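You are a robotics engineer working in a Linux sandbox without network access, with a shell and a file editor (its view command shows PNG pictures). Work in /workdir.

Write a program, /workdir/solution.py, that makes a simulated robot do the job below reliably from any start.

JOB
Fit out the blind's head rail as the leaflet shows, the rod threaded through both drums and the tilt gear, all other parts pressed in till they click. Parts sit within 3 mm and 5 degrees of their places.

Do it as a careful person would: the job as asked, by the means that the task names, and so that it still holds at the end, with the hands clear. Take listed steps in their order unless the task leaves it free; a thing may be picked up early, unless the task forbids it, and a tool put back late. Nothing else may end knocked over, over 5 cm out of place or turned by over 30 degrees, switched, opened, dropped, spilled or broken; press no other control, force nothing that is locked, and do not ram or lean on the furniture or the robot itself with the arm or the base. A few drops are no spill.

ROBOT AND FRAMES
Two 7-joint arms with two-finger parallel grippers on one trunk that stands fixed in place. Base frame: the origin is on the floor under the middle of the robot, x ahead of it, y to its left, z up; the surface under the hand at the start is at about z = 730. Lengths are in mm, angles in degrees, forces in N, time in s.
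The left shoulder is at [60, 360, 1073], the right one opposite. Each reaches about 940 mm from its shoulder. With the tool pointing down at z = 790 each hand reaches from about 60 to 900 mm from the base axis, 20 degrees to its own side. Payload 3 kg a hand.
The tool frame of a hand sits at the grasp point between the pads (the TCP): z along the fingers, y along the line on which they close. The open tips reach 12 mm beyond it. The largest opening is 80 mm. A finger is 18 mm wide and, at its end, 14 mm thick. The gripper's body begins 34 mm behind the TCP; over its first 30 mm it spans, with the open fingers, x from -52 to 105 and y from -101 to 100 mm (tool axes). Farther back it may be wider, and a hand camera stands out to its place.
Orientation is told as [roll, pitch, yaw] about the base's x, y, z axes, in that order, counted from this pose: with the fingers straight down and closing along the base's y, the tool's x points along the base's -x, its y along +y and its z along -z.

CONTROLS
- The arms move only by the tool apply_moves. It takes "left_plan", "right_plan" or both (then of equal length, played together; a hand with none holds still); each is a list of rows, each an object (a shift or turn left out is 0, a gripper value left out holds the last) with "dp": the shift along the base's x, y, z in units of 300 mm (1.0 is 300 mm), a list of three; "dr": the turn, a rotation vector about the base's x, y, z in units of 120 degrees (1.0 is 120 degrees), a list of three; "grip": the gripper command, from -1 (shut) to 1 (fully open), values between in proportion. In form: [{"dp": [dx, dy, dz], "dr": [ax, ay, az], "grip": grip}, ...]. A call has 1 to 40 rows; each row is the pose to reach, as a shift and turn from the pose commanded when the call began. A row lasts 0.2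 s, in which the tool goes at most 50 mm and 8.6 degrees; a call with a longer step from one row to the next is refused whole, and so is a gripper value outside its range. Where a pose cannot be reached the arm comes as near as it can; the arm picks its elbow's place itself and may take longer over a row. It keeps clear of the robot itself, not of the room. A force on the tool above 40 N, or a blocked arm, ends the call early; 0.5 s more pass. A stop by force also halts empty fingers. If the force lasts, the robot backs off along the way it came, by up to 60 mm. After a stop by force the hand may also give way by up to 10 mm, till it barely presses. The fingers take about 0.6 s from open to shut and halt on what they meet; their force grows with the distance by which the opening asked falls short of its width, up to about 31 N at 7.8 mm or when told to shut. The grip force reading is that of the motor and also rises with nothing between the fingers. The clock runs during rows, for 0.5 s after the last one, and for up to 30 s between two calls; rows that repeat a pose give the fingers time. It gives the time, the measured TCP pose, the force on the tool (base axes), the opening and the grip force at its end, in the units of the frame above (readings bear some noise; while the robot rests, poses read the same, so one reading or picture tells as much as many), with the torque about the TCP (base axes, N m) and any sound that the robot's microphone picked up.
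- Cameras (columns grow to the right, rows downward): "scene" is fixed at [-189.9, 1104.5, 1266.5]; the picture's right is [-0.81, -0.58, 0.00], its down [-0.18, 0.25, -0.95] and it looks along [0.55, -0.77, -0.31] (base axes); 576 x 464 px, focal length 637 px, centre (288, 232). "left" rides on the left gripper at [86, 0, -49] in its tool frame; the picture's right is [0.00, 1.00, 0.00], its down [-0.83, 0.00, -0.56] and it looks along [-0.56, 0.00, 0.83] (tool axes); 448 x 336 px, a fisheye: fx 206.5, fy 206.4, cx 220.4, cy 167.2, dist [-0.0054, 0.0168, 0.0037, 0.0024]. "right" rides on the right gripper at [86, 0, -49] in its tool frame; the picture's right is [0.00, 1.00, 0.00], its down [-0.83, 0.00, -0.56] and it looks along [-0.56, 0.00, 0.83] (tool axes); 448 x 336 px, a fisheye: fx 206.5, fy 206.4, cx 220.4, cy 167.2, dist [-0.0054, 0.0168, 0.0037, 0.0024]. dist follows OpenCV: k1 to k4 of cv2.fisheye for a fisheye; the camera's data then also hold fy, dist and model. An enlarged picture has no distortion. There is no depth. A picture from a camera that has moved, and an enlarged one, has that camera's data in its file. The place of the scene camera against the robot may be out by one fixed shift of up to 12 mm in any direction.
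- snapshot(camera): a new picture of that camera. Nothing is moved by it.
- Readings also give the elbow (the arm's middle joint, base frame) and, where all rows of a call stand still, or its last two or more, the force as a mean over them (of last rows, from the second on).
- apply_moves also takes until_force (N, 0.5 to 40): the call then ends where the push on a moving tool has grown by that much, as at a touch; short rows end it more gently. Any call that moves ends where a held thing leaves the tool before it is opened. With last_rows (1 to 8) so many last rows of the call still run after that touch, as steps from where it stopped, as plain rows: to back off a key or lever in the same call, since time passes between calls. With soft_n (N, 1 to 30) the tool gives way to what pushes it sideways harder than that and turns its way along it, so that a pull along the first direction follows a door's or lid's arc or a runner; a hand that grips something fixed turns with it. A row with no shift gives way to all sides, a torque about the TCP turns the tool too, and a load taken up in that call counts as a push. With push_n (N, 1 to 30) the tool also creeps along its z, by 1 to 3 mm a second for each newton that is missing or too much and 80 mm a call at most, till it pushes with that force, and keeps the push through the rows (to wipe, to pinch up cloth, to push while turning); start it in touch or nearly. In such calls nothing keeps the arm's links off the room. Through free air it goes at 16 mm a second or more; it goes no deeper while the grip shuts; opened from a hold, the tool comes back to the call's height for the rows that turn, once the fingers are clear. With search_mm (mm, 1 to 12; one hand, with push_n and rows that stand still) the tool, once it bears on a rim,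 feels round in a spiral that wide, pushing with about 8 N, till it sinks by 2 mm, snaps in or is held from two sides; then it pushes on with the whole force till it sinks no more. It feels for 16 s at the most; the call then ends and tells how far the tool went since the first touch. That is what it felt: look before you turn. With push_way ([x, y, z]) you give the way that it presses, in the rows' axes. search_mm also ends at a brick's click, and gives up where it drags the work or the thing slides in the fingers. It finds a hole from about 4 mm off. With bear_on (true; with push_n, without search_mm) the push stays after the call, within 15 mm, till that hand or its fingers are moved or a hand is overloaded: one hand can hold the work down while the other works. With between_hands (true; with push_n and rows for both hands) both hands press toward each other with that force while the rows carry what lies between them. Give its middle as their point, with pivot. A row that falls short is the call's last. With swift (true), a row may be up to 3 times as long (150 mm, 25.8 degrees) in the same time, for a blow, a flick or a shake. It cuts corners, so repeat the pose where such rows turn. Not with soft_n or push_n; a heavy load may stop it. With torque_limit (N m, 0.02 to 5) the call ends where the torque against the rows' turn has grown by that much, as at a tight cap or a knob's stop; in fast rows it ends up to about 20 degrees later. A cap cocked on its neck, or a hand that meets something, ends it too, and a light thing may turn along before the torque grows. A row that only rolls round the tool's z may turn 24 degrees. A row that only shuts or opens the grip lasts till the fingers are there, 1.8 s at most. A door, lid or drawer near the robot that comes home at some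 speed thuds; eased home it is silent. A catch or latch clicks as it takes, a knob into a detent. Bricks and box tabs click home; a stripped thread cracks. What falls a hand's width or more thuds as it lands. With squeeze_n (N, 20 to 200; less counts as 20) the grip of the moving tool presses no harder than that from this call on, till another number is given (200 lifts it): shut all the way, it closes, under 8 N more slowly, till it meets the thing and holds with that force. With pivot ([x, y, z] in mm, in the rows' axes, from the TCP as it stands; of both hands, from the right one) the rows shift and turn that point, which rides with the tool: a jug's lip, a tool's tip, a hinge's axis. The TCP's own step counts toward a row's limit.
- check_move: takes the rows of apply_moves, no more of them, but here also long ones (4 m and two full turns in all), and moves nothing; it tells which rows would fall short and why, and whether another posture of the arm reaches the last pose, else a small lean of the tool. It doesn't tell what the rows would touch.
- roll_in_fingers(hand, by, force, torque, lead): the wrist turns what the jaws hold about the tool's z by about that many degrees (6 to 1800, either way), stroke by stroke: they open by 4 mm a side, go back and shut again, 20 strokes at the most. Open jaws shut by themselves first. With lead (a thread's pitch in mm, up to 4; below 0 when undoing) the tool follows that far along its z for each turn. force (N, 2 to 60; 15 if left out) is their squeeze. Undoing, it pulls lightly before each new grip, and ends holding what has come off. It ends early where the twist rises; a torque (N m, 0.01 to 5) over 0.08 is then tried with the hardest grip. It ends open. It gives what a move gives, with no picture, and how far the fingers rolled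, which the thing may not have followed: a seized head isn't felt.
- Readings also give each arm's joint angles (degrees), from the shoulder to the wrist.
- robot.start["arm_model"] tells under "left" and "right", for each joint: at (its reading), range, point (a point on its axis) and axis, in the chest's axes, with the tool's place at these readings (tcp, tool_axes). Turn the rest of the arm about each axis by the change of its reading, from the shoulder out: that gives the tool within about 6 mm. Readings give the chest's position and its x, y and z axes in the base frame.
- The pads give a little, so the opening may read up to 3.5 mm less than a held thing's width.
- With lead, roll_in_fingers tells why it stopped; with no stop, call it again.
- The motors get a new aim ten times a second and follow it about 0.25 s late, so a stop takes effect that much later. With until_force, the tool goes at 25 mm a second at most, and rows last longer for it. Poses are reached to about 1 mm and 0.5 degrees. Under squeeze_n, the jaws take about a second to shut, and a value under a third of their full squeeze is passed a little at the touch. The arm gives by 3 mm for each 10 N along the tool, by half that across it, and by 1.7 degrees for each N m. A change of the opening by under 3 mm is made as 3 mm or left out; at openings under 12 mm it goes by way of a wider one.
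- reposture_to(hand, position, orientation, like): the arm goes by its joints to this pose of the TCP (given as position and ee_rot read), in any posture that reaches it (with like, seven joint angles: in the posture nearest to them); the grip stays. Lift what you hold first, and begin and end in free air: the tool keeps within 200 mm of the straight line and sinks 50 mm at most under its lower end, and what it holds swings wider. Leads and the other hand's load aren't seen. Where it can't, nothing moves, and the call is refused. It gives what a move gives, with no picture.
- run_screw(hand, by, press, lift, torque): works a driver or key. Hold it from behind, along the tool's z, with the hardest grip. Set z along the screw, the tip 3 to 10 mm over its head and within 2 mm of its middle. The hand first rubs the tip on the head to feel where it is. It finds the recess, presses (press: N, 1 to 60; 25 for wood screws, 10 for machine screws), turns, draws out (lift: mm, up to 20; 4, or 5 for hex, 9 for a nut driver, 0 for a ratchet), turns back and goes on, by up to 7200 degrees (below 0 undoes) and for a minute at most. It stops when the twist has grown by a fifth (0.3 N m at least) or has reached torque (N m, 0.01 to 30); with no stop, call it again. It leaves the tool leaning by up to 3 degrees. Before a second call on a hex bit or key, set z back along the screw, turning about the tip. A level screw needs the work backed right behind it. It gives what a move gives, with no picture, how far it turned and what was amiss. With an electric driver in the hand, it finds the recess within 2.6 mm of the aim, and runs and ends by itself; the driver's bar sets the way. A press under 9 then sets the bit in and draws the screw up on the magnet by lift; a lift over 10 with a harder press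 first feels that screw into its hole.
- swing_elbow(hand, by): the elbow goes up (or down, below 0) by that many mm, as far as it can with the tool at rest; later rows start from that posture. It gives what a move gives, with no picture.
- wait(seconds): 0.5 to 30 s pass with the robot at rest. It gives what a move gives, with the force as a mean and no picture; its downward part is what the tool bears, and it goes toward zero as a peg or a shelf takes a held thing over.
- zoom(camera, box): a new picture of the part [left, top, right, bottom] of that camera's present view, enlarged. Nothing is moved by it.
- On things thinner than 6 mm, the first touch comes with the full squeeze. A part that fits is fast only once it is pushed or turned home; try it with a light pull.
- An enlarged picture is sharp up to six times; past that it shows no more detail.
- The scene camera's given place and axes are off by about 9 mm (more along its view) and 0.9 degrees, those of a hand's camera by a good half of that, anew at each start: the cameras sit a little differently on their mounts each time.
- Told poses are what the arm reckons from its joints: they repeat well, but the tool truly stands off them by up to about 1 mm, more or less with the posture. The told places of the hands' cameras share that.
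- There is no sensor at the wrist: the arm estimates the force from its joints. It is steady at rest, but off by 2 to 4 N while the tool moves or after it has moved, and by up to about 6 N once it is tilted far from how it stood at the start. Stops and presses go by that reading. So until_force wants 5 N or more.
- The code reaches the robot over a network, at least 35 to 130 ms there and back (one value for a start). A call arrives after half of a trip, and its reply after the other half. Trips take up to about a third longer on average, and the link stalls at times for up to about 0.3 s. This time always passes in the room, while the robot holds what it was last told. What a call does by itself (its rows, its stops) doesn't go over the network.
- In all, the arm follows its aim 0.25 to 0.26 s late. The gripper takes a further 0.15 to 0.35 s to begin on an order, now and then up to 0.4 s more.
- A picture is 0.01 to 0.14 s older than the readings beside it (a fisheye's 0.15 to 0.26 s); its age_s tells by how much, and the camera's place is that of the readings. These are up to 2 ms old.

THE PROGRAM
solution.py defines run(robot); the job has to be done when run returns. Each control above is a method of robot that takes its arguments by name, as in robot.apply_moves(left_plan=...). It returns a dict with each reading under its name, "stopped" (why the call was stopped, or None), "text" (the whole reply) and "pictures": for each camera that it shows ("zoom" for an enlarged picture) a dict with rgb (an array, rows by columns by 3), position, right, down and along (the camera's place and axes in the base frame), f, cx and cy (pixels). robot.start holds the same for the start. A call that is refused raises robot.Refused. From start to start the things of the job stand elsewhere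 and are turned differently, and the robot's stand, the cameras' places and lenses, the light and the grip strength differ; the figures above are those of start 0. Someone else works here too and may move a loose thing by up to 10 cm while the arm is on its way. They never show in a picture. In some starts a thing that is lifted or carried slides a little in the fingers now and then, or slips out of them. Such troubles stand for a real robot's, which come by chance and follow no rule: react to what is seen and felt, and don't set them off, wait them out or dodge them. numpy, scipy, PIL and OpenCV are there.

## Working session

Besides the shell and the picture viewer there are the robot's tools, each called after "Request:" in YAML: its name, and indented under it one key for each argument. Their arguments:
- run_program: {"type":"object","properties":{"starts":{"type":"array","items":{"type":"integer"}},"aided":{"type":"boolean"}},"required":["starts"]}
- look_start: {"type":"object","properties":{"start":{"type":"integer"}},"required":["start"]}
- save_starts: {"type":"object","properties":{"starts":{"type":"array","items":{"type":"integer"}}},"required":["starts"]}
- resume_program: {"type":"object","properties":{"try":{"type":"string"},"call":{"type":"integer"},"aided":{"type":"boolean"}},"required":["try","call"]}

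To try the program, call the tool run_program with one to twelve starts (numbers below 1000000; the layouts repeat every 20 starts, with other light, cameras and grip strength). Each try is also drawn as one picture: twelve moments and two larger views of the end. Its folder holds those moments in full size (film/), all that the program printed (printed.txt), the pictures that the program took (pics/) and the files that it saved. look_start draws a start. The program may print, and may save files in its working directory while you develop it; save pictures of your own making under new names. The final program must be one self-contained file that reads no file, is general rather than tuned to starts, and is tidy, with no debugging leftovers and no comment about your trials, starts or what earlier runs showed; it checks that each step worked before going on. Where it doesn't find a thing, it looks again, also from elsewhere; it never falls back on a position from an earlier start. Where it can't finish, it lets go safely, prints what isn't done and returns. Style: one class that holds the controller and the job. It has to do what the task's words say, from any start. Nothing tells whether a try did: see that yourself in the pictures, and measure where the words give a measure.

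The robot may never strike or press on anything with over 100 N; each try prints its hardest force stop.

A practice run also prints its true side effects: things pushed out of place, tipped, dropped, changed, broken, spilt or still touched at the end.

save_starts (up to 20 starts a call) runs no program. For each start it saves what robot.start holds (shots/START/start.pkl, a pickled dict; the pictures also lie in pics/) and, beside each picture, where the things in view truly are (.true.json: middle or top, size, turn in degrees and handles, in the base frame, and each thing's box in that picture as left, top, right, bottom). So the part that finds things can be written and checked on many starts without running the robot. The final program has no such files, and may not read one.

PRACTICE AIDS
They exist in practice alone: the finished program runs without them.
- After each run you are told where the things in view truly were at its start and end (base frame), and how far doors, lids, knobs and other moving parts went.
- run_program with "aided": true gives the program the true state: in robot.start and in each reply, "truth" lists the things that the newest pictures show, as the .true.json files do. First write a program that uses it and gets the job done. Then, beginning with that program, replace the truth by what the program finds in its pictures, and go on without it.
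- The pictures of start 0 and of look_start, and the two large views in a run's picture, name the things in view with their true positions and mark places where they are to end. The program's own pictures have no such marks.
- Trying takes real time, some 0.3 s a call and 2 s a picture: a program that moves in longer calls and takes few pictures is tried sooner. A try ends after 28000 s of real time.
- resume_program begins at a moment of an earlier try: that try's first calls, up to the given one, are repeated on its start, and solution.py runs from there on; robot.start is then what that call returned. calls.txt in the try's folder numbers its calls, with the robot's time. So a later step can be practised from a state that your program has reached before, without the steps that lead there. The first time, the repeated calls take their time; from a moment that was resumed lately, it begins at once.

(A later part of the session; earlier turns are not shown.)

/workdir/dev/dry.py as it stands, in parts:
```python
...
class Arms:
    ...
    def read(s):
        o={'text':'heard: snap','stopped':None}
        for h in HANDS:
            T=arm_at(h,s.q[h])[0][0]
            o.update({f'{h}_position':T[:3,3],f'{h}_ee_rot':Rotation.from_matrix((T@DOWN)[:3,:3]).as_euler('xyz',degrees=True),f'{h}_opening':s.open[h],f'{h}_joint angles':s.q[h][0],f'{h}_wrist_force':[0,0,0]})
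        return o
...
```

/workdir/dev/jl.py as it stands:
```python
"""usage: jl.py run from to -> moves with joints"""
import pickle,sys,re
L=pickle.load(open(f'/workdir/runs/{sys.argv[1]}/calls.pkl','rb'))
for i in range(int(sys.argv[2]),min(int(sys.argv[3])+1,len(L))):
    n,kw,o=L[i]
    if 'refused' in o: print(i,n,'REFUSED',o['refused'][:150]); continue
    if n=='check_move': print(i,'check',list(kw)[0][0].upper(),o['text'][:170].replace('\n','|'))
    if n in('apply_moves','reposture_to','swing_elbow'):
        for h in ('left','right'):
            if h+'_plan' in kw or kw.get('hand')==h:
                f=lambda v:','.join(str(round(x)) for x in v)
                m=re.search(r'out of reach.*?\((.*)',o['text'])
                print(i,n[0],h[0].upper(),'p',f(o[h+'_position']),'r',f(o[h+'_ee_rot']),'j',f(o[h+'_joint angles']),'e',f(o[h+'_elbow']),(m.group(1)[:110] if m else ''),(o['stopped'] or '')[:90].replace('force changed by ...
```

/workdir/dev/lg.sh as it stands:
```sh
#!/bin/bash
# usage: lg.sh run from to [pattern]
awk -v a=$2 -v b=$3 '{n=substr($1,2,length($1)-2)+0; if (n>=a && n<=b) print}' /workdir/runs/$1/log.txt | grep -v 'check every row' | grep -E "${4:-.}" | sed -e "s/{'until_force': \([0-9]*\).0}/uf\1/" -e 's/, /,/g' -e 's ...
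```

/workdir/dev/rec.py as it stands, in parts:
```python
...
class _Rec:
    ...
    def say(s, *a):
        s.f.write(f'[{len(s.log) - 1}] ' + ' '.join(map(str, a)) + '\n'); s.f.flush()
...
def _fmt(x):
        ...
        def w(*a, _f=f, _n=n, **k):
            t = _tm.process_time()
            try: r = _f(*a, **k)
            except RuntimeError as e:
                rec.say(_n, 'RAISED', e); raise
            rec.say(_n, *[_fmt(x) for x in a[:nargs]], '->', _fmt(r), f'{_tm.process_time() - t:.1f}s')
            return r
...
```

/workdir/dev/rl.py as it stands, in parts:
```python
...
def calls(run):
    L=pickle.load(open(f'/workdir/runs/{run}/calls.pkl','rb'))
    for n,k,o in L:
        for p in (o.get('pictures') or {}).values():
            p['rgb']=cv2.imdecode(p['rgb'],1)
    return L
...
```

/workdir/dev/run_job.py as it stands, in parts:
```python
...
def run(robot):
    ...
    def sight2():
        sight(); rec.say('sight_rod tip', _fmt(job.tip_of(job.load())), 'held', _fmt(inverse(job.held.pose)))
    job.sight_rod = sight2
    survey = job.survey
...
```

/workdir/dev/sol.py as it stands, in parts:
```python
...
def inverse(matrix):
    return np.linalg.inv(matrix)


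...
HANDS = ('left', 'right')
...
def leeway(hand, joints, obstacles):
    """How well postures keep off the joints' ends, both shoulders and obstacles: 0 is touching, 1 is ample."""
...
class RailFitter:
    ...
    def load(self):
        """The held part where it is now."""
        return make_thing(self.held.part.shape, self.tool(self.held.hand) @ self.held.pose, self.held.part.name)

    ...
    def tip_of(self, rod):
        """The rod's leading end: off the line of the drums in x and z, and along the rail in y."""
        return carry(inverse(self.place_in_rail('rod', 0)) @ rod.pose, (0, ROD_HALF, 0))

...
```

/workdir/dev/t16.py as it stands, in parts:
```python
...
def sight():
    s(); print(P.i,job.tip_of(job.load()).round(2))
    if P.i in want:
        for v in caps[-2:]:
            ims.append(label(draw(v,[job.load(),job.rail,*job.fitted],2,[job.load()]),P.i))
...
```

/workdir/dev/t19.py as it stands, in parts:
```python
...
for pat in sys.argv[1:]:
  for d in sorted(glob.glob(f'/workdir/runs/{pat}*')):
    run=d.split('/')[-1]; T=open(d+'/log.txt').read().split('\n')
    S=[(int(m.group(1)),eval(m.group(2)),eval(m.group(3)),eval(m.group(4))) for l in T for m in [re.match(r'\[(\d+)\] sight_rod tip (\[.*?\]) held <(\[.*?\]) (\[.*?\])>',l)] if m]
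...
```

Request:
run_program:
  starts: [69,66,70,32,34,35,38,39,22,27]

```text
start 69: the program ran to its end; ended at 477 s after 204 calls; force stops 0; side effects: hb rod is still touched; picture: runs/019_start69/film.png
truly, at the start (base frame, mm): tape drum middle [448.0, -168.0, 766.0], turned -90.0 degrees; tape drum middle [448.0, -253.0, 766.0], turned -90.0 degrees; tilt rod middle [541.0, -33.0, 769.0], turned -90.0 degrees; cord lock middle [441.0, -380.0, 756.0], turned 106.0 degrees; end plug middle [530.0, 307.0, 773.0], turned -90.0 degrees; drum cradle middle [521.0, 403.0, 758.0], turned -63.0 degrees; end plug middle [530.0, -373.0, 773.0], turned -90.0 degrees; drum cradle middle [433.0, 178.0, 769.0], turned -131.0 degrees; tilt gear middle [607.0, 237.0, 755.0], turned -70.0 degrees; centre brace middle [448.0, -13.0, 773.0], turned -90.0 degrees; head rail middle [340.0, 97.0, 768.0], turned -90.0 degrees; teal work board middle [420.0, -33.0, 751.0], turned -90.0 degrees; leaflet middle [764.0, -18.0, 863.0], turned -93.0 degrees
truly, at the end (base frame, mm): tape drum middle [340.0, 192.0, 774.0], turned 90.0 degrees; tape drum middle [340.0, 2.0, 774.0], turned -90.0 degrees; tilt rod middle [339.0, -252.0, 773.0], turned -90.0 degrees; cord lock middle [340.0, -78.0, 759.0], turned 90.0 degrees; end plug middle [340.0, 316.0, 776.0], turned 90.0 degrees; drum cradle middle [340.0, 192.0, 773.0], turned -90.0 degrees; end plug middle [530.0, -373.0, 773.0], turned -90.0 degrees; drum cradle middle [340.0, 2.0, 773.0], turned -90.0 degrees; tilt gear middle [340.0, 277.0, 776.0], turned -90.0 degrees; centre brace middle [448.0, -13.0, 773.0], turned -90.0 degrees; head rail middle [340.0, 97.0, 768.0], turned -90.0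 degrees; teal work board middle [420.0, -33.0, 751.0], turned -90.0 degrees; leaflet middle [764.0, -18.0, 863.0], turned -93.0 degrees
drum cradle: it is no longer where it was found
CRASH TypeError("'>' not supported between instances of 'NoneType' and 'int'")

start 66: the program ran to its end; ended at 343 s after 184 calls; force stops 0; side effects: hb rod is still touched; picture: runs/019_start66/film.png
truly, at the start (base frame, mm): tape drum middle [448.0, -168.0, 766.0], turned -90.0 degrees; tape drum middle [448.0, -253.0, 766.0], turned -90.0 degrees; tilt rod middle [541.0, -33.0, 769.0], turned -90.0 degrees; cord lock middle [412.0, -77.0, 756.0], turned 111.0 degrees; end plug middle [530.0, 307.0, 773.0], turned -90.0 degrees; drum cradle middle [574.0, 392.0, 760.0], turned -180.0 degrees; end plug middle [530.0, -373.0, 773.0], turned -90.0 degrees; drum cradle middle [455.0, 99.0, 769.0], turned -109.0 degrees; tilt gear middle [625.0, 269.0, 755.0], turned 146.0 degrees; centre brace middle [448.0, -13.0, 773.0], turned -90.0 degrees; leaflet middle [754.0, -119.0, 863.0], turned -93.0 degrees; teal work board middle [420.0, -33.0, 751.0], turned -90.0 degrees; head rail middle [340.0, 97.0, 768.0], turned -90.0 degrees
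truly, at the end (base frame, mm): tape drum middle [339.0, 193.0, 774.0], turned 90.0 degrees; tape drum middle [339.0, 2.0, 774.0], turned -90.0 degrees; tilt rod middle [340.0, -251.0, 774.0], turned -90.0 degrees; cord lock middle [339.0, -77.0, 759.0], turned 89.0 degrees; end plug middle [339.0, 317.0, 776.0], turned 90.0 degrees; drum cradle middle [339.0, 193.0, 773.0], turned -90.0 degrees; end plug middle [530.0, -373.0, 773.0], turned -90.0 degrees; drum cradle middle [339.0, 3.0, 773.0], turned -90.0 degrees; tilt gear middle [339.0, 278.0, 776.0], turned -90.0 degrees; centre brace middle [448.0, -13.0, 773.0], turned -90.0 degrees; head rail middle [339.0, 98.0, 768.0], turned -90.0 degrees; teal work board middle [420.0, -33.0, 751.0], turned -90.0 degrees; leaflet middle [754.0, -119.0, 863.0], turned -93.0 degrees
CRASH TypeError("'>' not supported between instances of 'NoneType' and 'int'")

start 70: the program ran to its end; ended at 426 s after 200 calls; force stops 0; side effects: hb rod is still touched; picture: runs/019_start70/film.png
truly, at the start (base frame, mm): tape drum middle [598.0, -218.0, 766.0], turned -90.0 degrees; tape drum middle [598.0, -303.0, 766.0], turned -90.0 degrees; tilt rod middle [691.0, -83.0, 769.0], turned -90.0 degrees; cord lock middle [584.0, -113.0, 756.0], turned 12.0 degrees; end plug middle [680.0, 257.0, 773.0], turned -90.0 degrees; drum cradle middle [756.0, 325.0, 759.0], turned -10.0 degrees; end plug middle [680.0, -423.0, 773.0], turned -90.0 degrees; drum cradle middle [622.0, 178.0, 769.0], turned 49.0 degrees; tilt gear middle [757.0, 136.0, 755.0], turned -171.0 degrees; centre brace middle [598.0, -63.0, 773.0], turned -90.0 degrees; head rail middle [490.0, 47.0, 768.0], turned -90.0 degrees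; teal work board middle [570.0, -83.0, 751.0], turned -90.0 degrees; leaflet middle [922.0, -140.0, 863.0], turned -101.0 degrees
truly, at the end (base frame, mm): tape drum middle [491.0, 143.0, 773.0], turned -90.0 degrees; tape drum middle [491.0, -47.0, 774.0], turned -90.0 degrees; tilt rod middle [491.0, -300.0, 774.0], turned -90.0 degrees; cord lock middle [491.0, -127.0, 759.0], turned -90.0 degrees; end plug middle [491.0, 266.0, 776.0], turned -90.0 degrees; drum cradle middle [491.0, 143.0, 773.0], turned 90.0 degrees; end plug middle [680.0, -423.0, 773.0], turned -90.0 degrees; drum cradle middle [491.0, -47.0, 773.0], turned 90.0 degrees; tilt gear middle [491.0, 228.0, 776.0], turned -90.0 degrees; centre brace middle [598.0, -63.0, 773.0], turned -90.0 degrees; head rail middle [491.0, 48.0, 768.0], turned -90.0 degrees; teal work board middle [570.0, -83.0, 751.0], turned -90.0 degrees
tape drum: the right hand was stopped: stopped in row 3 (right hand): the held thing left the tool; the commanded pose is now the measured one
CRASH TypeError("'>' not supported between instances of 'NoneType' and 'int'")

start 32: the program ran to its end; ended at 1021 s after 203 calls; force stops 0; side effects: none; picture: runs/019_start32/film.png
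truly, at the start (base frame, mm): tape drum middle [448.0, -168.0, 766.0], turned -90.0 degrees; tape drum middle [448.0, -253.0, 766.0], turned -90.0 degrees; tilt rod middle [541.0, -33.0, 769.0], turned -90.0 degrees; cord lock middle [442.0, 170.0, 756.0], turned 120.0 degrees; end plug middle [530.0, 307.0, 773.0], turned -90.0 degrees; drum cradle middle [426.0, 244.0, 769.0], turned 119.0 degrees; end plug middle [530.0, -373.0, 773.0], turned -90.0 degrees; drum cradle middle [465.0, 46.0, 769.0], turned 14.0 degrees; tilt gear middle [614.0, 239.0, 755.0], turned -114.0 degrees; centre brace middle [448.0, -13.0, 773.0], turned -90.0 degrees; head rail middle [340.0, 97.0, 768.0], turned -90.0 degrees; teal work board middle [420.0, -33.0, 751.0], turned -90.0 degrees; leaflet middle [793.0, 10.0, 863.0], turned -103.0 degrees
truly, at the end (base frame, mm): tape drum middle [448.0, -168.0, 766.0], turned -90.0 degrees; tape drum middle [448.0, -253.0, 766.0], turned -90.0 degrees; tilt rod middle [541.0, -33.0, 769.0], turned -90.0 degrees; cord lock middle [340.0, -78.0, 759.0], turned 90.0 degrees; end plug middle [530.0, 307.0, 773.0], turned -90.0 degrees; drum cradle middle [426.0, 244.0, 769.0], turned 119.0 degrees; end plug middle [530.0, -373.0, 773.0], turned -90.0 degrees; drum cradle middle [465.0, 46.0, 769.0], turned 14.0 degrees; tilt gear middle [339.0, 277.0, 777.0], turned -89.0 degrees; centre brace middle [448.0, -13.0, 773.0], turned -90.0 degrees; head rail middle [340.0, 97.0, 768.0], turned -90.0 degrees; teal work board middle [420.0, -33.0, 751.0], turned -90.0 degrees; leaflet middle [793.0, 10.0, 863.0], turned -103.0 degrees
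tilt gear: the left hand was stopped: out of reach
tilt gear: it is not in sight
tilt gear: it is not in sight
tilt gear: it is not in sight
CRASH TimeoutError('practice time is over')

start 34: the program ran to its end; ended at 329 s after 171 calls; force stops 0; side effects: hb rod is still touched; picture: runs/019_start34/film.png
truly, at the start (base frame, mm): tape drum middle [498.0, -168.0, 766.0], turned -90.0 degrees; tape drum middle [498.0, -253.0, 766.0], turned -90.0 degrees; tilt rod middle [591.0, -33.0, 769.0], turned -90.0 degrees; cord lock middle [512.0, -357.0, 756.0], turned -28.0 degrees; end plug middle [580.0, 307.0, 773.0], turned -90.0 degrees; drum cradle middle [507.0, 386.0, 762.0], turned -168.0 degrees; end plug middle [580.0, -373.0, 773.0], turned -90.0 degrees; drum cradle middle [491.0, 140.0, 769.0], turned 146.0 degrees; tilt gear middle [622.0, 255.0, 773.0], turned 100.0 degrees; centre brace middle [498.0, -13.0, 773.0], turned -90.0 degrees; leaflet middle [779.0, -125.0, 863.0], turned -88.0 degrees; head rail middle [390.0, 97.0, 768.0], turned -90.0 degrees; teal work board middle [470.0, -33.0, 751.0], turned -90.0 degrees
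truly, at the end (base frame, mm): tape drum middle [390.0, 193.0, 774.0], turned -90.0 degrees; tape drum middle [391.0, 3.0, 774.0], turned -90.0 degrees; tilt rod middle [392.0, -249.0, 775.0], turned -90.0 degrees; cord lock middle [391.0, -77.0, 759.0], turned -90.0 degrees; end plug middle [390.0, 316.0, 776.0], turned -90.0 degrees; drum cradle middle [390.0, 193.0, 773.0], turned -90.0 degrees; end plug middle [580.0, -373.0, 773.0], turned -90.0 degrees; drum cradle middle [391.0, 3.0, 773.0], turned 90.0 degrees; tilt gear middle [390.0, 278.0, 776.0], turned 90.0 degrees; centre brace middle [498.0, -13.0, 773.0], turned -90.0 degrees; head rail middle [391.0, 98.0, 768.0], turned -90.0 degrees; teal work board middle [470.0, -33.0, 751.0], turned -90.0 degrees; leaflet middle [779.0, -125.0, 863.0], turned -88.0 degrees
CRASH TypeError("'>' not supported between instances of 'NoneType' and 'int'")

start 35: the program ran to its end; ended at 326 s after 171 calls; force stops 0; side effects: hb rod is still touched; picture: runs/019_start35/film.png
truly, at the start (base frame, mm): tape drum middle [498.0, -168.0, 766.0], turned -90.0 degrees; tape drum middle [498.0, -253.0, 766.0], turned -90.0 degrees; tilt rod middle [591.0, -33.0, 769.0], turned -90.0 degrees; cord lock middle [431.0, -181.0, 756.0], turned 38.0 degrees; end plug middle [580.0, 307.0, 773.0], turned -90.0 degrees; drum cradle middle [484.0, 208.0, 769.0], turned -168.0 degrees; end plug middle [580.0, -373.0, 773.0], turned -90.0 degrees; drum cradle middle [511.0, 62.0, 769.0], turned 149.0 degrees; tilt gear middle [597.0, 260.0, 773.0], turned 94.0 degrees; centre brace middle [498.0, -13.0, 773.0], turned -90.0 degrees; head rail middle [390.0, 97.0, 768.0], turned -90.0 degrees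; teal work board middle [470.0, -33.0, 751.0], turned -90.0 degrees; leaflet middle [834.0, -60.0, 863.0], turned -91.0 degrees
truly, at the end (base frame, mm): tape drum middle [390.0, 192.0, 774.0], turned -90.0 degrees; tape drum middle [390.0, 3.0, 774.0], turned -90.0 degrees; tilt rod middle [391.0, -249.0, 774.0], turned -90.0 degrees; cord lock middle [390.0, -77.0, 759.0], turned -90.0 degrees; end plug middle [389.0, 317.0, 776.0], turned -90.0 degrees; drum cradle middle [390.0, 193.0, 773.0], turned -90.0 degrees; end plug middle [580.0, -373.0, 773.0], turned -90.0 degrees; drum cradle middle [390.0, 3.0, 773.0], turned 90.0 degrees; tilt gear middle [389.0, 278.0, 776.0], turned 90.0 degrees; centre brace middle [498.0, -13.0, 773.0], turned -90.0 degrees; head rail middle [390.0, 98.0, 768.0], turned -90.0 degrees; teal work board middle [470.0, -33.0, 751.0], turned -90.0 degrees; leaflet middle [834.0, -60.0, 863.0], turned -91.0 degrees
CRASH TypeError("'>' not supported between instances of 'NoneType' and 'int'")

start 38: the program ran to its end; ended at 385 s after 194 calls; force stops 0; side effects: hb rod is still touched; picture: runs/019_start38/film.png
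truly, at the start (base frame, mm): tape drum middle [448.0, -68.0, 766.0], turned -90.0 degrees; tape drum middle [448.0, -153.0, 766.0], turned -90.0 degrees; tilt rod middle [541.0, 67.0, 769.0], turned -90.0 degrees; cord lock middle [455.0, 206.0, 756.0], turned 132.0 degrees; end plug middle [530.0, 407.0, 773.0], turned -90.0 degrees; drum cradle middle [470.0, 324.0, 769.0], turned -23.0 degrees; end plug middle [530.0, -273.0, 773.0], turned -90.0 degrees; drum cradle middle [390.0, -122.0, 769.0], turned -167.0 degrees; tilt gear middle [605.0, 59.0, 755.0], turned -35.0 degrees; centre brace middle [448.0, 87.0, 773.0], turned -90.0 degrees; teal work board middle [420.0, 67.0, 751.0], turned -90.0 degrees; head rail middle [340.0, 197.0, 768.0], turned -90.0 degrees; leaflet middle [793.0, 99.0, 863.0], turned -87.0 degrees
truly, at the end (base frame, mm): tape drum middle [340.0, 293.0, 774.0], turned -90.0 degrees; tape drum middle [340.0, 103.0, 774.0], turned 90.0 degrees; tilt rod middle [341.0, -150.0, 774.0], turned -90.0 degrees; cord lock middle [340.0, 23.0, 759.0], turned 90.0 degrees; end plug middle [340.0, 417.0, 776.0], turned 90.0 degrees; drum cradle middle [340.0, 293.0, 773.0], turned 90.0 degrees; end plug middle [530.0, -273.0, 773.0], turned -90.0 degrees; drum cradle middle [340.0, 103.0, 773.0], turned -90.0 degrees; tilt gear middle [340.0, 378.0, 776.0], turned 90.0 degrees; centre brace middle [448.0, 87.0, 773.0], turned -90.0 degrees; head rail middle [340.0, 198.0, 768.0], turned -90.0 degrees; teal work board middle [420.0, 67.0, 751.0], turned -90.0 degrees; leaflet middle [793.0, 99.0, 863.0], turned -87.0 degrees
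CRASH TypeError("'>' not supported between instances of 'NoneType' and 'int'")

start 39: the program ran to its end; ended at 425 s after 197 calls; force stops 0; side effects: hb rod is still touched; picture: runs/019_start39/film.png
truly, at the start (base frame, mm): tape drum middle [598.0, -118.0, 766.0], turned -90.0 degrees; tape drum middle [598.0, -203.0, 766.0], turned -90.0 degrees; tilt rod middle [691.0, 17.0, 769.0], turned -90.0 degrees; cord lock middle [562.0, -26.0, 756.0], turned 47.0 degrees; end plug middle [680.0, 357.0, 773.0], turned -90.0 degrees; drum cradle middle [622.0, 96.0, 769.0], turned 85.0 degrees; end plug middle [680.0, -323.0, 773.0], turned -90.0 degrees; drum cradle middle [642.0, 445.0, 759.0], turned -96.0 degrees; tilt gear middle [674.0, 266.0, 773.0], turned -69.0 degrees; centre brace middle [598.0, 37.0, 773.0], turned -90.0 degrees; head rail middle [490.0, 147.0, 768.0], turned -90.0 degrees; teal work board middle [570.0, 17.0, 751.0], turned -90.0 degrees
truly, at the end (base frame, mm): tape drum middle [490.0, 241.0, 774.0], turned -89.0 degrees; tape drum middle [490.0, 52.0, 774.0], turned -90.0 degrees; tilt rod middle [489.0, -202.0, 773.0], turned -90.0 degrees; cord lock middle [490.0, -28.0, 759.0], turned 90.0 degrees; end plug middle [491.0, 366.0, 776.0], turned -90.0 degrees; drum cradle middle [490.0, 52.0, 773.0], turned 90.0 degrees; end plug middle [680.0, -323.0, 773.0], turned -90.0 degrees; drum cradle middle [490.0, 242.0, 773.0], turned -89.0 degrees; tilt gear middle [491.0, 327.0, 776.0], turned -90.0 degrees; centre brace middle [598.0, 37.0, 773.0], turned -90.0 degrees; head rail middle [490.0, 147.0, 768.0], turned -90.0 degrees; teal work board middle [570.0, 17.0, 751.0], turned -90.0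 degrees; leaflet middle [908.0, 62.0, 863.0], turned -90.0 degrees
tilt gear: the left hand was stopped: stopped in row 3 (left hand): the held thing left the tool; the commanded pose is now the measured one
CRASH TypeError("'>' not supported between instances of 'NoneType' and 'int'")

start 22: the program ran to its end; ended at 356 s after 207 calls; force stops 0; side effects: hb rod is still touched; picture: runs/019_start22/film.png
truly, at the start (base frame, mm): tape drum middle [448.0, -218.0, 766.0], turned -90.0 degrees; tape drum middle [448.0, -303.0, 766.0], turned -90.0 degrees; tilt rod middle [541.0, -83.0, 769.0], turned -90.0 degrees; cord lock middle [372.0, -337.0, 756.0], turned 174.0 degrees; end plug middle [530.0, 257.0, 773.0], turned -90.0 degrees; drum cradle middle [474.0, 102.0, 769.0], turned -103.0 degrees; end plug middle [530.0, -423.0, 773.0], turned -90.0 degrees; drum cradle middle [433.0, 186.0, 769.0], turned -167.0 degrees; tilt gear middle [609.0, 249.0, 755.0], turned 90.0 degrees; centre brace middle [448.0, -63.0, 773.0], turned -90.0 degrees; leaflet middle [741.0, -148.0, 863.0], turned -95.0 degrees; head rail middle [340.0, 47.0, 768.0], turned -90.0 degrees; teal work board middle [420.0, -83.0, 751.0], turned -90.0 degrees
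truly, at the end (base frame, mm): tape drum middle [340.0, 142.0, 774.0], turned 90.0 degrees; tape drum middle [340.0, -49.0, 774.0], turned -90.0 degrees; tilt rod middle [340.0, -301.0, 773.0], turned -90.0 degrees; cord lock middle [341.0, -128.0, 759.0], turned 90.0 degrees; end plug middle [339.0, 267.0, 776.0], turned -89.0 degrees; drum cradle middle [340.0, -48.0, 773.0], turned -90.0 degrees; end plug middle [530.0, -423.0, 773.0], turned -90.0 degrees; drum cradle middle [340.0, 142.0, 773.0], turned -90.0 degrees; tilt gear middle [339.0, 227.0, 776.0], turned 90.0 degrees; centre brace middle [448.0, -63.0, 773.0], turned -90.0 degrees; head rail middle [340.0, 47.0, 768.0], turned -90.0 degrees; teal work board middle [420.0, -83.0, 751.0], turned -90.0 degrees; leaflet middle [741.0, -148.0, 863.0], turned -95.0 degrees
CRASH TypeError("'>' not supported between instances of 'NoneType' and 'int'")

start 27: the program ran to its end; ended at 364 s after 194 calls; force stops 0; side effects: hb rod is still touched; picture: runs/019_start27/film.png
truly, at the start (base frame, mm): tape drum middle [548.0, -268.0, 766.0], turned -90.0 degrees; tape drum middle [548.0, -353.0, 766.0], turned -90.0 degrees; tilt rod middle [641.0, -133.0, 769.0], turned -90.0 degrees; cord lock middle [464.0, -369.0, 756.0], turned 124.0 degrees; end plug middle [630.0, 207.0, 773.0], turned -90.0 degrees; drum cradle middle [596.0, 289.0, 762.0], turned -47.0 degrees; end plug middle [630.0, -473.0, 773.0], turned -90.0 degrees; drum cradle middle [519.0, -33.0, 769.0], turned -175.0 degrees; tilt gear middle [715.0, 80.0, 747.0], turned 94.0 degrees; centre brace middle [548.0, -113.0, 773.0], turned -90.0 degrees; head rail middle [440.0, -3.0, 768.0], turned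 -90.0 degrees; teal work board middle [520.0, -133.0, 751.0], turned -90.0 degrees
truly, at the end (base frame, mm): tape drum middle [440.0, 91.0, 774.0], turned -90.0 degrees; tape drum middle [440.0, -99.0, 774.0], turned -90.0 degrees; tilt rod middle [440.0, -350.0, 773.0], turned -90.0 degrees; cord lock middle [440.0, -179.0, 759.0], turned 90.0 degrees; end plug middle [440.0, 215.0, 776.0], turned -90.0 degrees; drum cradle middle [440.0, 91.0, 773.0], turned -90.0 degrees; end plug middle [630.0, -473.0, 773.0], turned -90.0 degrees; drum cradle middle [440.0, -99.0, 773.0], turned 90.0 degrees; tilt gear middle [440.0, 176.0, 776.0], turned 90.0 degrees; centre brace middle [548.0, -113.0, 773.0], turned -90.0 degrees; head rail middle [440.0, -4.0, 768.0], turned -90.0 degrees; teal work board middle [520.0, -133.0, 751.0], turned -90.0 degrees; leaflet middle [851.0, -126.0, 863.0], turned -91.0 degrees
CRASH TypeError("'>' not supported between instances of 'NoneType' and 'int'")
```

```bash
cd /workdir/dev && python3 - <<'E'
s=open('rec.py').read()
a="        sight(); rec.say('sight_rod tip', _fmt(job.tip_of(job.load())), 'held', _fmt(inverse(job.held.pose)))\n"
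assert a in s or 'off = sight' in s
s=s.replace(a,"        off = sight(); rec.say('sight_rod tip', _fmt(job.tip_of(job.load())), 'held', _fmt(inverse(job.held.pose))); return off\n")
open('rec.py','w').write(s)
E
grep -n "sight()" rec.py; python3 sm.py 019 | cut -c1-330; W=260 bash lg.sh 019_start32 62 100 't[0-9]|hand|misfit|PRINT|choose|reposture'
```

```text
019_start22  |24 louuuuuuuuuu* |75 geuuuu* |97 plu* |116 cruuuuu* |138 cr* |153 dr |169 dr |184 rouuuuu real 941 sim 355.8
019_start27  |24 lo* |62 ge MOVE MOVE* |102 pl* |116 cr* |131 cr* |147 dr |162 dr |177 ro real 939 sim 363.8
019_start32  |24 lo* |61 geuuuu REFUSED@76 oor@82 oor@83 oor@85 oor@85 !85: tilt gear: the left hand was stopped: out of reach |85 ge REFUSED@87 !121: tilt gear: it is not in sight |121 geuuu !158: tilt gear: it is not in sight |158 ge !192: tilt gear: it is not in sight |192 ge real 2600 sim 1020.7
019_start34  |24 lo* |60 ge* |76 pl* mf0.85@91 |91 cr* |106 cr* |122 dr |138 dr |154 ro real 928 sim 329.2
019_start35  |24 lo* |61 ge* |77 pl* |92 cr* |107 cr* |123 dr |139 dr |154 ro real 843 sim 325.5
019_start38  |24 lo* |63 ge* |78 pluuuuuu* |101 cr* |116 cruuuuu* |138 druu |156 druuuu |177 ro real 1060 sim 384.7
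019_start39  |24 lo* |62 ge !67: tilt gear: the left hand was stopped: stopped in row 3 (lef |67 ge MOVE* |104 pl* |119 cr* |134 cr* |149 dr |164 dr |180 ro real 1142 sim 424.9
019_start66  |24 lo* |61 geuuu* |82 pl* |97 cruu* |116 cr* |131 dr |147 dr |162 rouuuu real 950 sim 342.6
019_start69  |24 lo* |65 ge* |81 pluuuuuu* |104 cruuuuu* mf0.67@124 |124 cr !126: drum cradle: it is no longer where it was found |126 cr* |148 druuu |169 dr |183 rouuu real 1272 sim 476.3
019_start70  |24 lo* |64 ge* |80 pl* mf1.04@95 |95 cr MOVE* |122 cr* |137 dr !143: tape drum: the right hand was stopped: stopped in row 3 (ri |143 dr |168 dr |183 ro real 1151 sim 425.6
[62] t113.3 R n15 p[580.1,-483.3,1039.7] r[0.0,0.3,0.0] F[0.6,0.0,-0.3] o37.0 
[63] t115.9 L n9 p[611.9,238.2,829.9] r[0.1,0.3,-23.7] F[0.9,-0.3,-0.1] o48.0 
[64] t117.0 L n2 p[612.4,238.6,850.0] r[0.1,0.2,-23.6] F[0.9,-0.2,-1.0] o48.0 
[65] reposture left [1.6,23.1,10.6,123.9,-7.8,33.8,-5.8] None
[66] reposture left [-21.9,27.4,33.9,122.9,-25.4,36.9,6.1] None
[67] reposture left [-41.7,38.9,54.9,120.6,-46.4,45.5,19.2] None
[68] reposture left [-54.7,59.8,72.5,118.5,-69.1,62.4,30.2] None
[69] t123.8 L n2 p[612.1,239.0,830.6] r[-0.1,0.1,-23.7] F[1.0,0.1,0.8] o48.0 
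[71] t127.7 L n5 p[614.4,238.0,770.9] r[-0.1,0.1,-24.2] F[-0.3,-0.8,1.8] o48.0 uf12 
[72] t129.6 L n2 p[613.5,237.9,771.0] r[-0.1,0.0,-24.2] F[0.3,-0.3,1.1] o34.0 
[73] t130.8 L n3 p[613.9,237.4,858.8] r[-0.1,0.0,-24.2] F[0.3,-1.3,-2.0] o34.0 
[74] t134.1 L n10 p[340.4,277.9,858.9] r[0.0,0.1,0.0] F[2.3,-1.3,-0.5] o34.0 
[75] t135.2 L n2 p[339.9,277.2,879.0] r[0.0,0.1,-0.1] F[0.2,-0.4,-1.4] o34.0 
[76] REFUSED reposture_to it found no way there; nothing moved
[77] t136.3 L n2 p[339.8,277.2,859.3] r[0.0,0.1,-0.1] F[1.2,-0.8,0.2] o34.0 
[78] in hand gear moved by <[-0.4,-0.2,0.2] [-0.0,0.1,-0.3]>
[79] t137.7 L n2 p[338.7,276.9,845.7] r[0.0,0.1,0.5] F[1.2,0.6,1.6] o34.0 
[80] t138.7 L n2 p[339.7,277.1,845.8] r[0.0,0.1,0.4] F[0.8,0.3,1.6] o34.0 
[81] t139.8 L n2 p[339.7,277.1,845.6] r[0.0,0.1,-0.1] F[1.0,0.3,1.8] o34.0 
[82] t142.0 L n3 p[338.9,277.1,807.1] r[-0.2,-0.1,0.1] F[1.0,-0.4,0.3] o34.0 uf12 ['left hand out of reach,approached as far as the arm can: row 2 (row 2: joint 4 at its end (1 is at the shoulder); short by 11.0 mm and 0.0 degrees)'] 
[83] t143.5 L n20 p[338.8,277.2,807.1] r[-0.2,0.0,0.1] F[1.0,-0.4,0.4] o34.0 {'until_force': 28.7} ["left hand out of reach,approached as far as the arm can: row 4 (row 4: the arm would meet the robot's body; short by 4.0 mm and 0.0 degrees)"] 
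[84] t145.1 L n2 p[338.8,277.2,807.1] r[-0.2,0.0,0.1] F[1.1,-0.5,1.0] o41.0 
[85] t146.0 L n6 p[339.0,277.2,809.1] r[-0.2,0.0,0.1] F[1.0,0.0,0.0] o41.0 ['left hand out of reach,approached as far as the arm can: row 1 (row 1: joint 4 at its end (1 is at the shoulder); short by 16.0 mm and 0.0 degrees)'] 
[85] PRINT tilt gear: the left hand was stopped: out of reach
[86] t148.1 L n2 p[339.1,276.5,850.4] r[-0.2,-0.1,0.1] F[1.2,-1.1,-1.2] o41.0 
[87] REFUSED reposture_to it found no way there; nothing moved
[88] t150.2 L n7 p[493.3,237.2,1057.1] r[0.3,20.1,0.1] F[0.5,-1.4,-0.5] o80.0 
[89] t152.9 R n9 p[492.7,-162.7,1057.1] r[0.1,20.0,0.0] F[0.6,1.6,-1.6] o80.0 
[99] t194.4 L n4 p[441.2,326.6,1024.8] r[-0.1,14.0,0.1] F[1.7,-0.6,0.7] o80.0 
[100] t195.9 R n4 p[440.6,-73.5,1024.0] r[-0.1,14.1,-0.1] F[0.9,1.4,0.4] o80.0 Traceback (most recent call last):
  File "<stdin>", line 3, in <module>
AssertionError
```

```bash
cd /workdir/dev && grep -n -B1 -A2 "def sight2" rec.py; python3 jl.py 019_start32 73 89 | cut -c1-220; python3 - <<'E'
import pickle
L=pickle.load(open('/workdir/runs/019_start32/calls.pkl','rb'))
for i in (76,87): print(L[i][1])
print(L[82][2]['text'][:700]); print(L[83][2]['text'][:900])
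E
```

```text
73 a L p 614,237,859 r 0,0,-24 j -55,59,73,118,-68,63,29 e 287,547,1214  
74 a L p 340,278,859 r 0,0,0 j -114,26,114,172,-53,31,51 e 84,491,1371  
75 a L p 340,277,879 r 0,0,0 j -117,33,118,172,-52,38,51 e 61,518,1359  
76 reposture_to REFUSED it found no way there; nothing moved
77 a L p 340,277,859 r 0,0,0 j -113,27,114,172,-53,31,52 e 85,493,1370  
79 a L p 339,277,846 r 0,0,0 j -112,21,112,172,-51,25,51 e 101,464,1380  
80 a L p 340,277,846 r 0,0,0 j -111,20,112,172,-51,25,51 e 102,463,1380  
81 a L p 340,277,846 r 0,0,0 j -111,20,112,172,-51,25,50 e 102,463,1380  
82 a L p 339,277,807 r 0,0,0 j -63,2,73,174,-19,6,30 e 147,356,1388 row 2: joint 4 at its end (1 is at the shoulder); short by 11.0 mm and 0.0 degrees) 
83 a L p 339,277,807 r 0,0,0 j -63,2,73,174,-19,6,30 e 147,356,1388 row 4: the arm would meet the robot's body; short by 4.0 mm and 0.0 degrees) 
84 a L p 339,277,807 r 0,0,0 j -63,2,73,174,-19,6,30 e 147,357,1388  
85 a L p 339,277,809 r 0,0,0 j -76,3,85,174,-23,7,32 e 145,362,1388 row 1: joint 4 at its end (1 is at the shoulder); short by 16.0 mm and 0.0 degrees) 
86 a L p 339,276,850 r 0,0,0 j -117,20,119,173,-47,24,47 e 93,456,1383  
87 reposture_to REFUSED it found no way there; nothing moved
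88 a L p 493,237,1057 r 0,20,0 j -87,17,106,123,-9,81,25 e 143,427,1382  
89 a R p 493,-163,1057 r 0,20,0 j 19,0,2,119,8,80,19 e 135,-330,1390  
{'hand': 'left', 'position': [340.4, 277.9, 879.0400801058604], 'orientation': [0.0, 0.09999999999999377, 0.0], 'like': [-104.24651218101046, 56.422379974802524, 101.10798848381825, 168.9569003032704, -72.03285438164352, 59.242804040881644, 63.06022416989805]}
{'hand': 'left', 'position': [339.0, 277.2, 850.1894692637401], 'orientation': [-0.2, 0.0, 0.10000000000000002], 'like': [-101.43368652230389, 41.592464855744865, 96.70480544838385, 169.2521965948849, -71.75952353162545, 43.74133494682261, 63.085788757809446]}
t: 142.0
left_position: [338.9, 277.1, 807.1]
left_ee_rot: [-0.2, -0.1, 0.1]
left_wrist_force: [1.0, -0.4, 0.3]
left_wrist_torque: [-0.16, 0.04, 0.09]
left_opening: 34.0
left_grip_force: 29.9
left_joint angles: [-63.0, 2.3, 73.2, 173.7, -19.4, 5.8, 29.7]
left_elbow: [146.9, 356.0, 1387.9]
left hand out of reach, approached as far as the arm can: row 2 (row 2: joint 4 at its end (1 is at the shoulder); short by 11.0 mm and 0.0 degrees)
right_position: [580.3, -483.3, 1040.0]
right_ee_rot: [0.0, 0.2, 0.0]
right_wrist_force: [-0.4, 0.6, -0.9]
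right_wrist_torque: [0.04, -0.07, -0.12]
right_opening: 37.0
right_grip_force: 0.1
right_joint angles: [3.4, -0.2, -16.7, 123.6, -0.2, 56.9, -13.2]
right_
t: 143.5
left_position: [338.8, 277.2, 807.1]
left_ee_rot: [-0.2, 0.0, 0.1]
left_wrist_force: [1.0, -0.4, 0.4]
left_wrist_torque: [-0.17, 0.05, 0.07]
left_opening: 34.0
left_grip_force: 30.2
left_joint angles: [-63.0, 2.3, 73.2, 173.7, -19.4, 5.9, 29.7]
left_elbow: [146.9, 356.0, 1387.9]
left hand out of reach, approached as far as the arm can: row 4 (row 4: the arm would meet the robot's body; short by 4.0 mm and 0.0 degrees)
right_position: [580.3, -483.3, 1040.0]
right_ee_rot: [0.0, 0.2, 0.0]
right_wrist_force: [-0.4, 0.6, -0.9]
right_wrist_torque: [0.05, -0.07, -0.11]
right_opening: 37.0
right_grip_force: 0.1
right_joint angles: [3.4, -0.2, -16.7, 123.6, -0.2, 56.9, -13.2]
right_elbow: [138.9, -379.2, 1388.9]
left joints allow a turn about the tool's z of: [0.0, -90.0]
chest position: [0.0, 0.0, 1073.1]
chest axes: [[1.0, 0.0, 0.0], [0.0, 1.0, 0.0], [0.0, 0.0, 1.0]]
```

```bash
cd /workdir/dev && grep -n "sight" rec.py; cat > t21.py <<'E'
import sys; sys.path.insert(0,'/workdir/dev')
import pickle,glob,re,numpy as np
from sol import *
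for pat in sys.argv[1:]:
  for d in sorted(glob.glob(f'/workdir/runs/{pat}*')):
    L=pickle.load(open(d+'/calls.pkl','rb')); T=open(d+'/log.txt').read().split('\n')
    steps=[(int(l.split(']')[0][1:]),l.split()[2][:2]) for l in T if 'STEP' in l]
    worst={}; rep=[]; prev=L[0][2]
    for i,(n,k,o) in enumerate(L):
        if n=='reposture_to': rep.append((prev[k['hand']+'_joint angles'][3],'refused' in o))
        if 'left_joint angles' not in o or 'refused' in o: continue
        prev=o
        tag=([('0','prep')]+[s for s in steps if s[0]<i])[-1]
        for h in HANDS:
            j=np.array(o[h+'_joint angles']); lw=leeway(h,j[None],[])[0]
            if lw<worst.get(tag,(1,))[0]: worst[tag]=(lw,h[0],j.round().astype(int).tolist(),i)
    print(d[-7:],'reposture J4 max ok',max([a for a,r in rep if not r],default=0),'refused',[a for a,r in rep if r],'|','; '.join(f'{t[1]}@{w[3]} {w[0]:.1f}{w[1]}{w[2]}'.replace(', ',',') for t,w in worst.items() if w[0]<0.95))
E
python3 t21.py 018 019
```

```text
start43 reposture J4 max ok 0 refused [] | 
start44 reposture J4 max ok 103.5 refused [] | 
start46 reposture J4 max ok 151.8 refused [] | pl@93 0.8l[127,59,-95,170,81,62,48]
start49 reposture J4 max ok 0 refused [] | lo@48 -1.3l[59,26,24,123,-68,45,-32]
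start50 reposture J4 max ok 0 refused [] | 
start51 reposture J4 max ok 0 refused [] | 
start22 reposture J4 max ok 171.8 refused [] | lo@48 0.4r[13,-10,-10,172,-5,18,-77]; ge@96 0.9l[-102,18,115,169,-42,25,53]; pl@109 0.9r[46,43,24,92,-22,52,-11]
start27 reposture J4 max ok 0 refused [] | 
start32 reposture J4 max ok 124.0 refused [171.7, 172.6] | ge@85 -0.4l[-76,3,85,174,-23,7,32]; ge@86 0.3l[-117,20,119,173,-47,24,47]
start34 reposture J4 max ok 0 refused [] | 
start35 reposture J4 max ok 0 refused [] | 
start38 reposture J4 max ok 149.0 refused [] | ge@72 0.8l[3,-10,-8,170,-4,32,0]; pl@92 0.9l[106,82,-92,169,86,82,27]
start39 reposture J4 max ok 0 refused [] | 
start66 reposture J4 max ok 126.4 refused [] | pl@90 0.7l[127,60,-95,170,81,63,47]
start69 reposture J4 max ok 150.4 refused [] | pl@98 0.9l[126,82,-90,170,90,83,46]; ro@196 0.9r[127,25,-91,169,67,27,-118]
start70 reposture J4 max ok 0 refused [] | 
```

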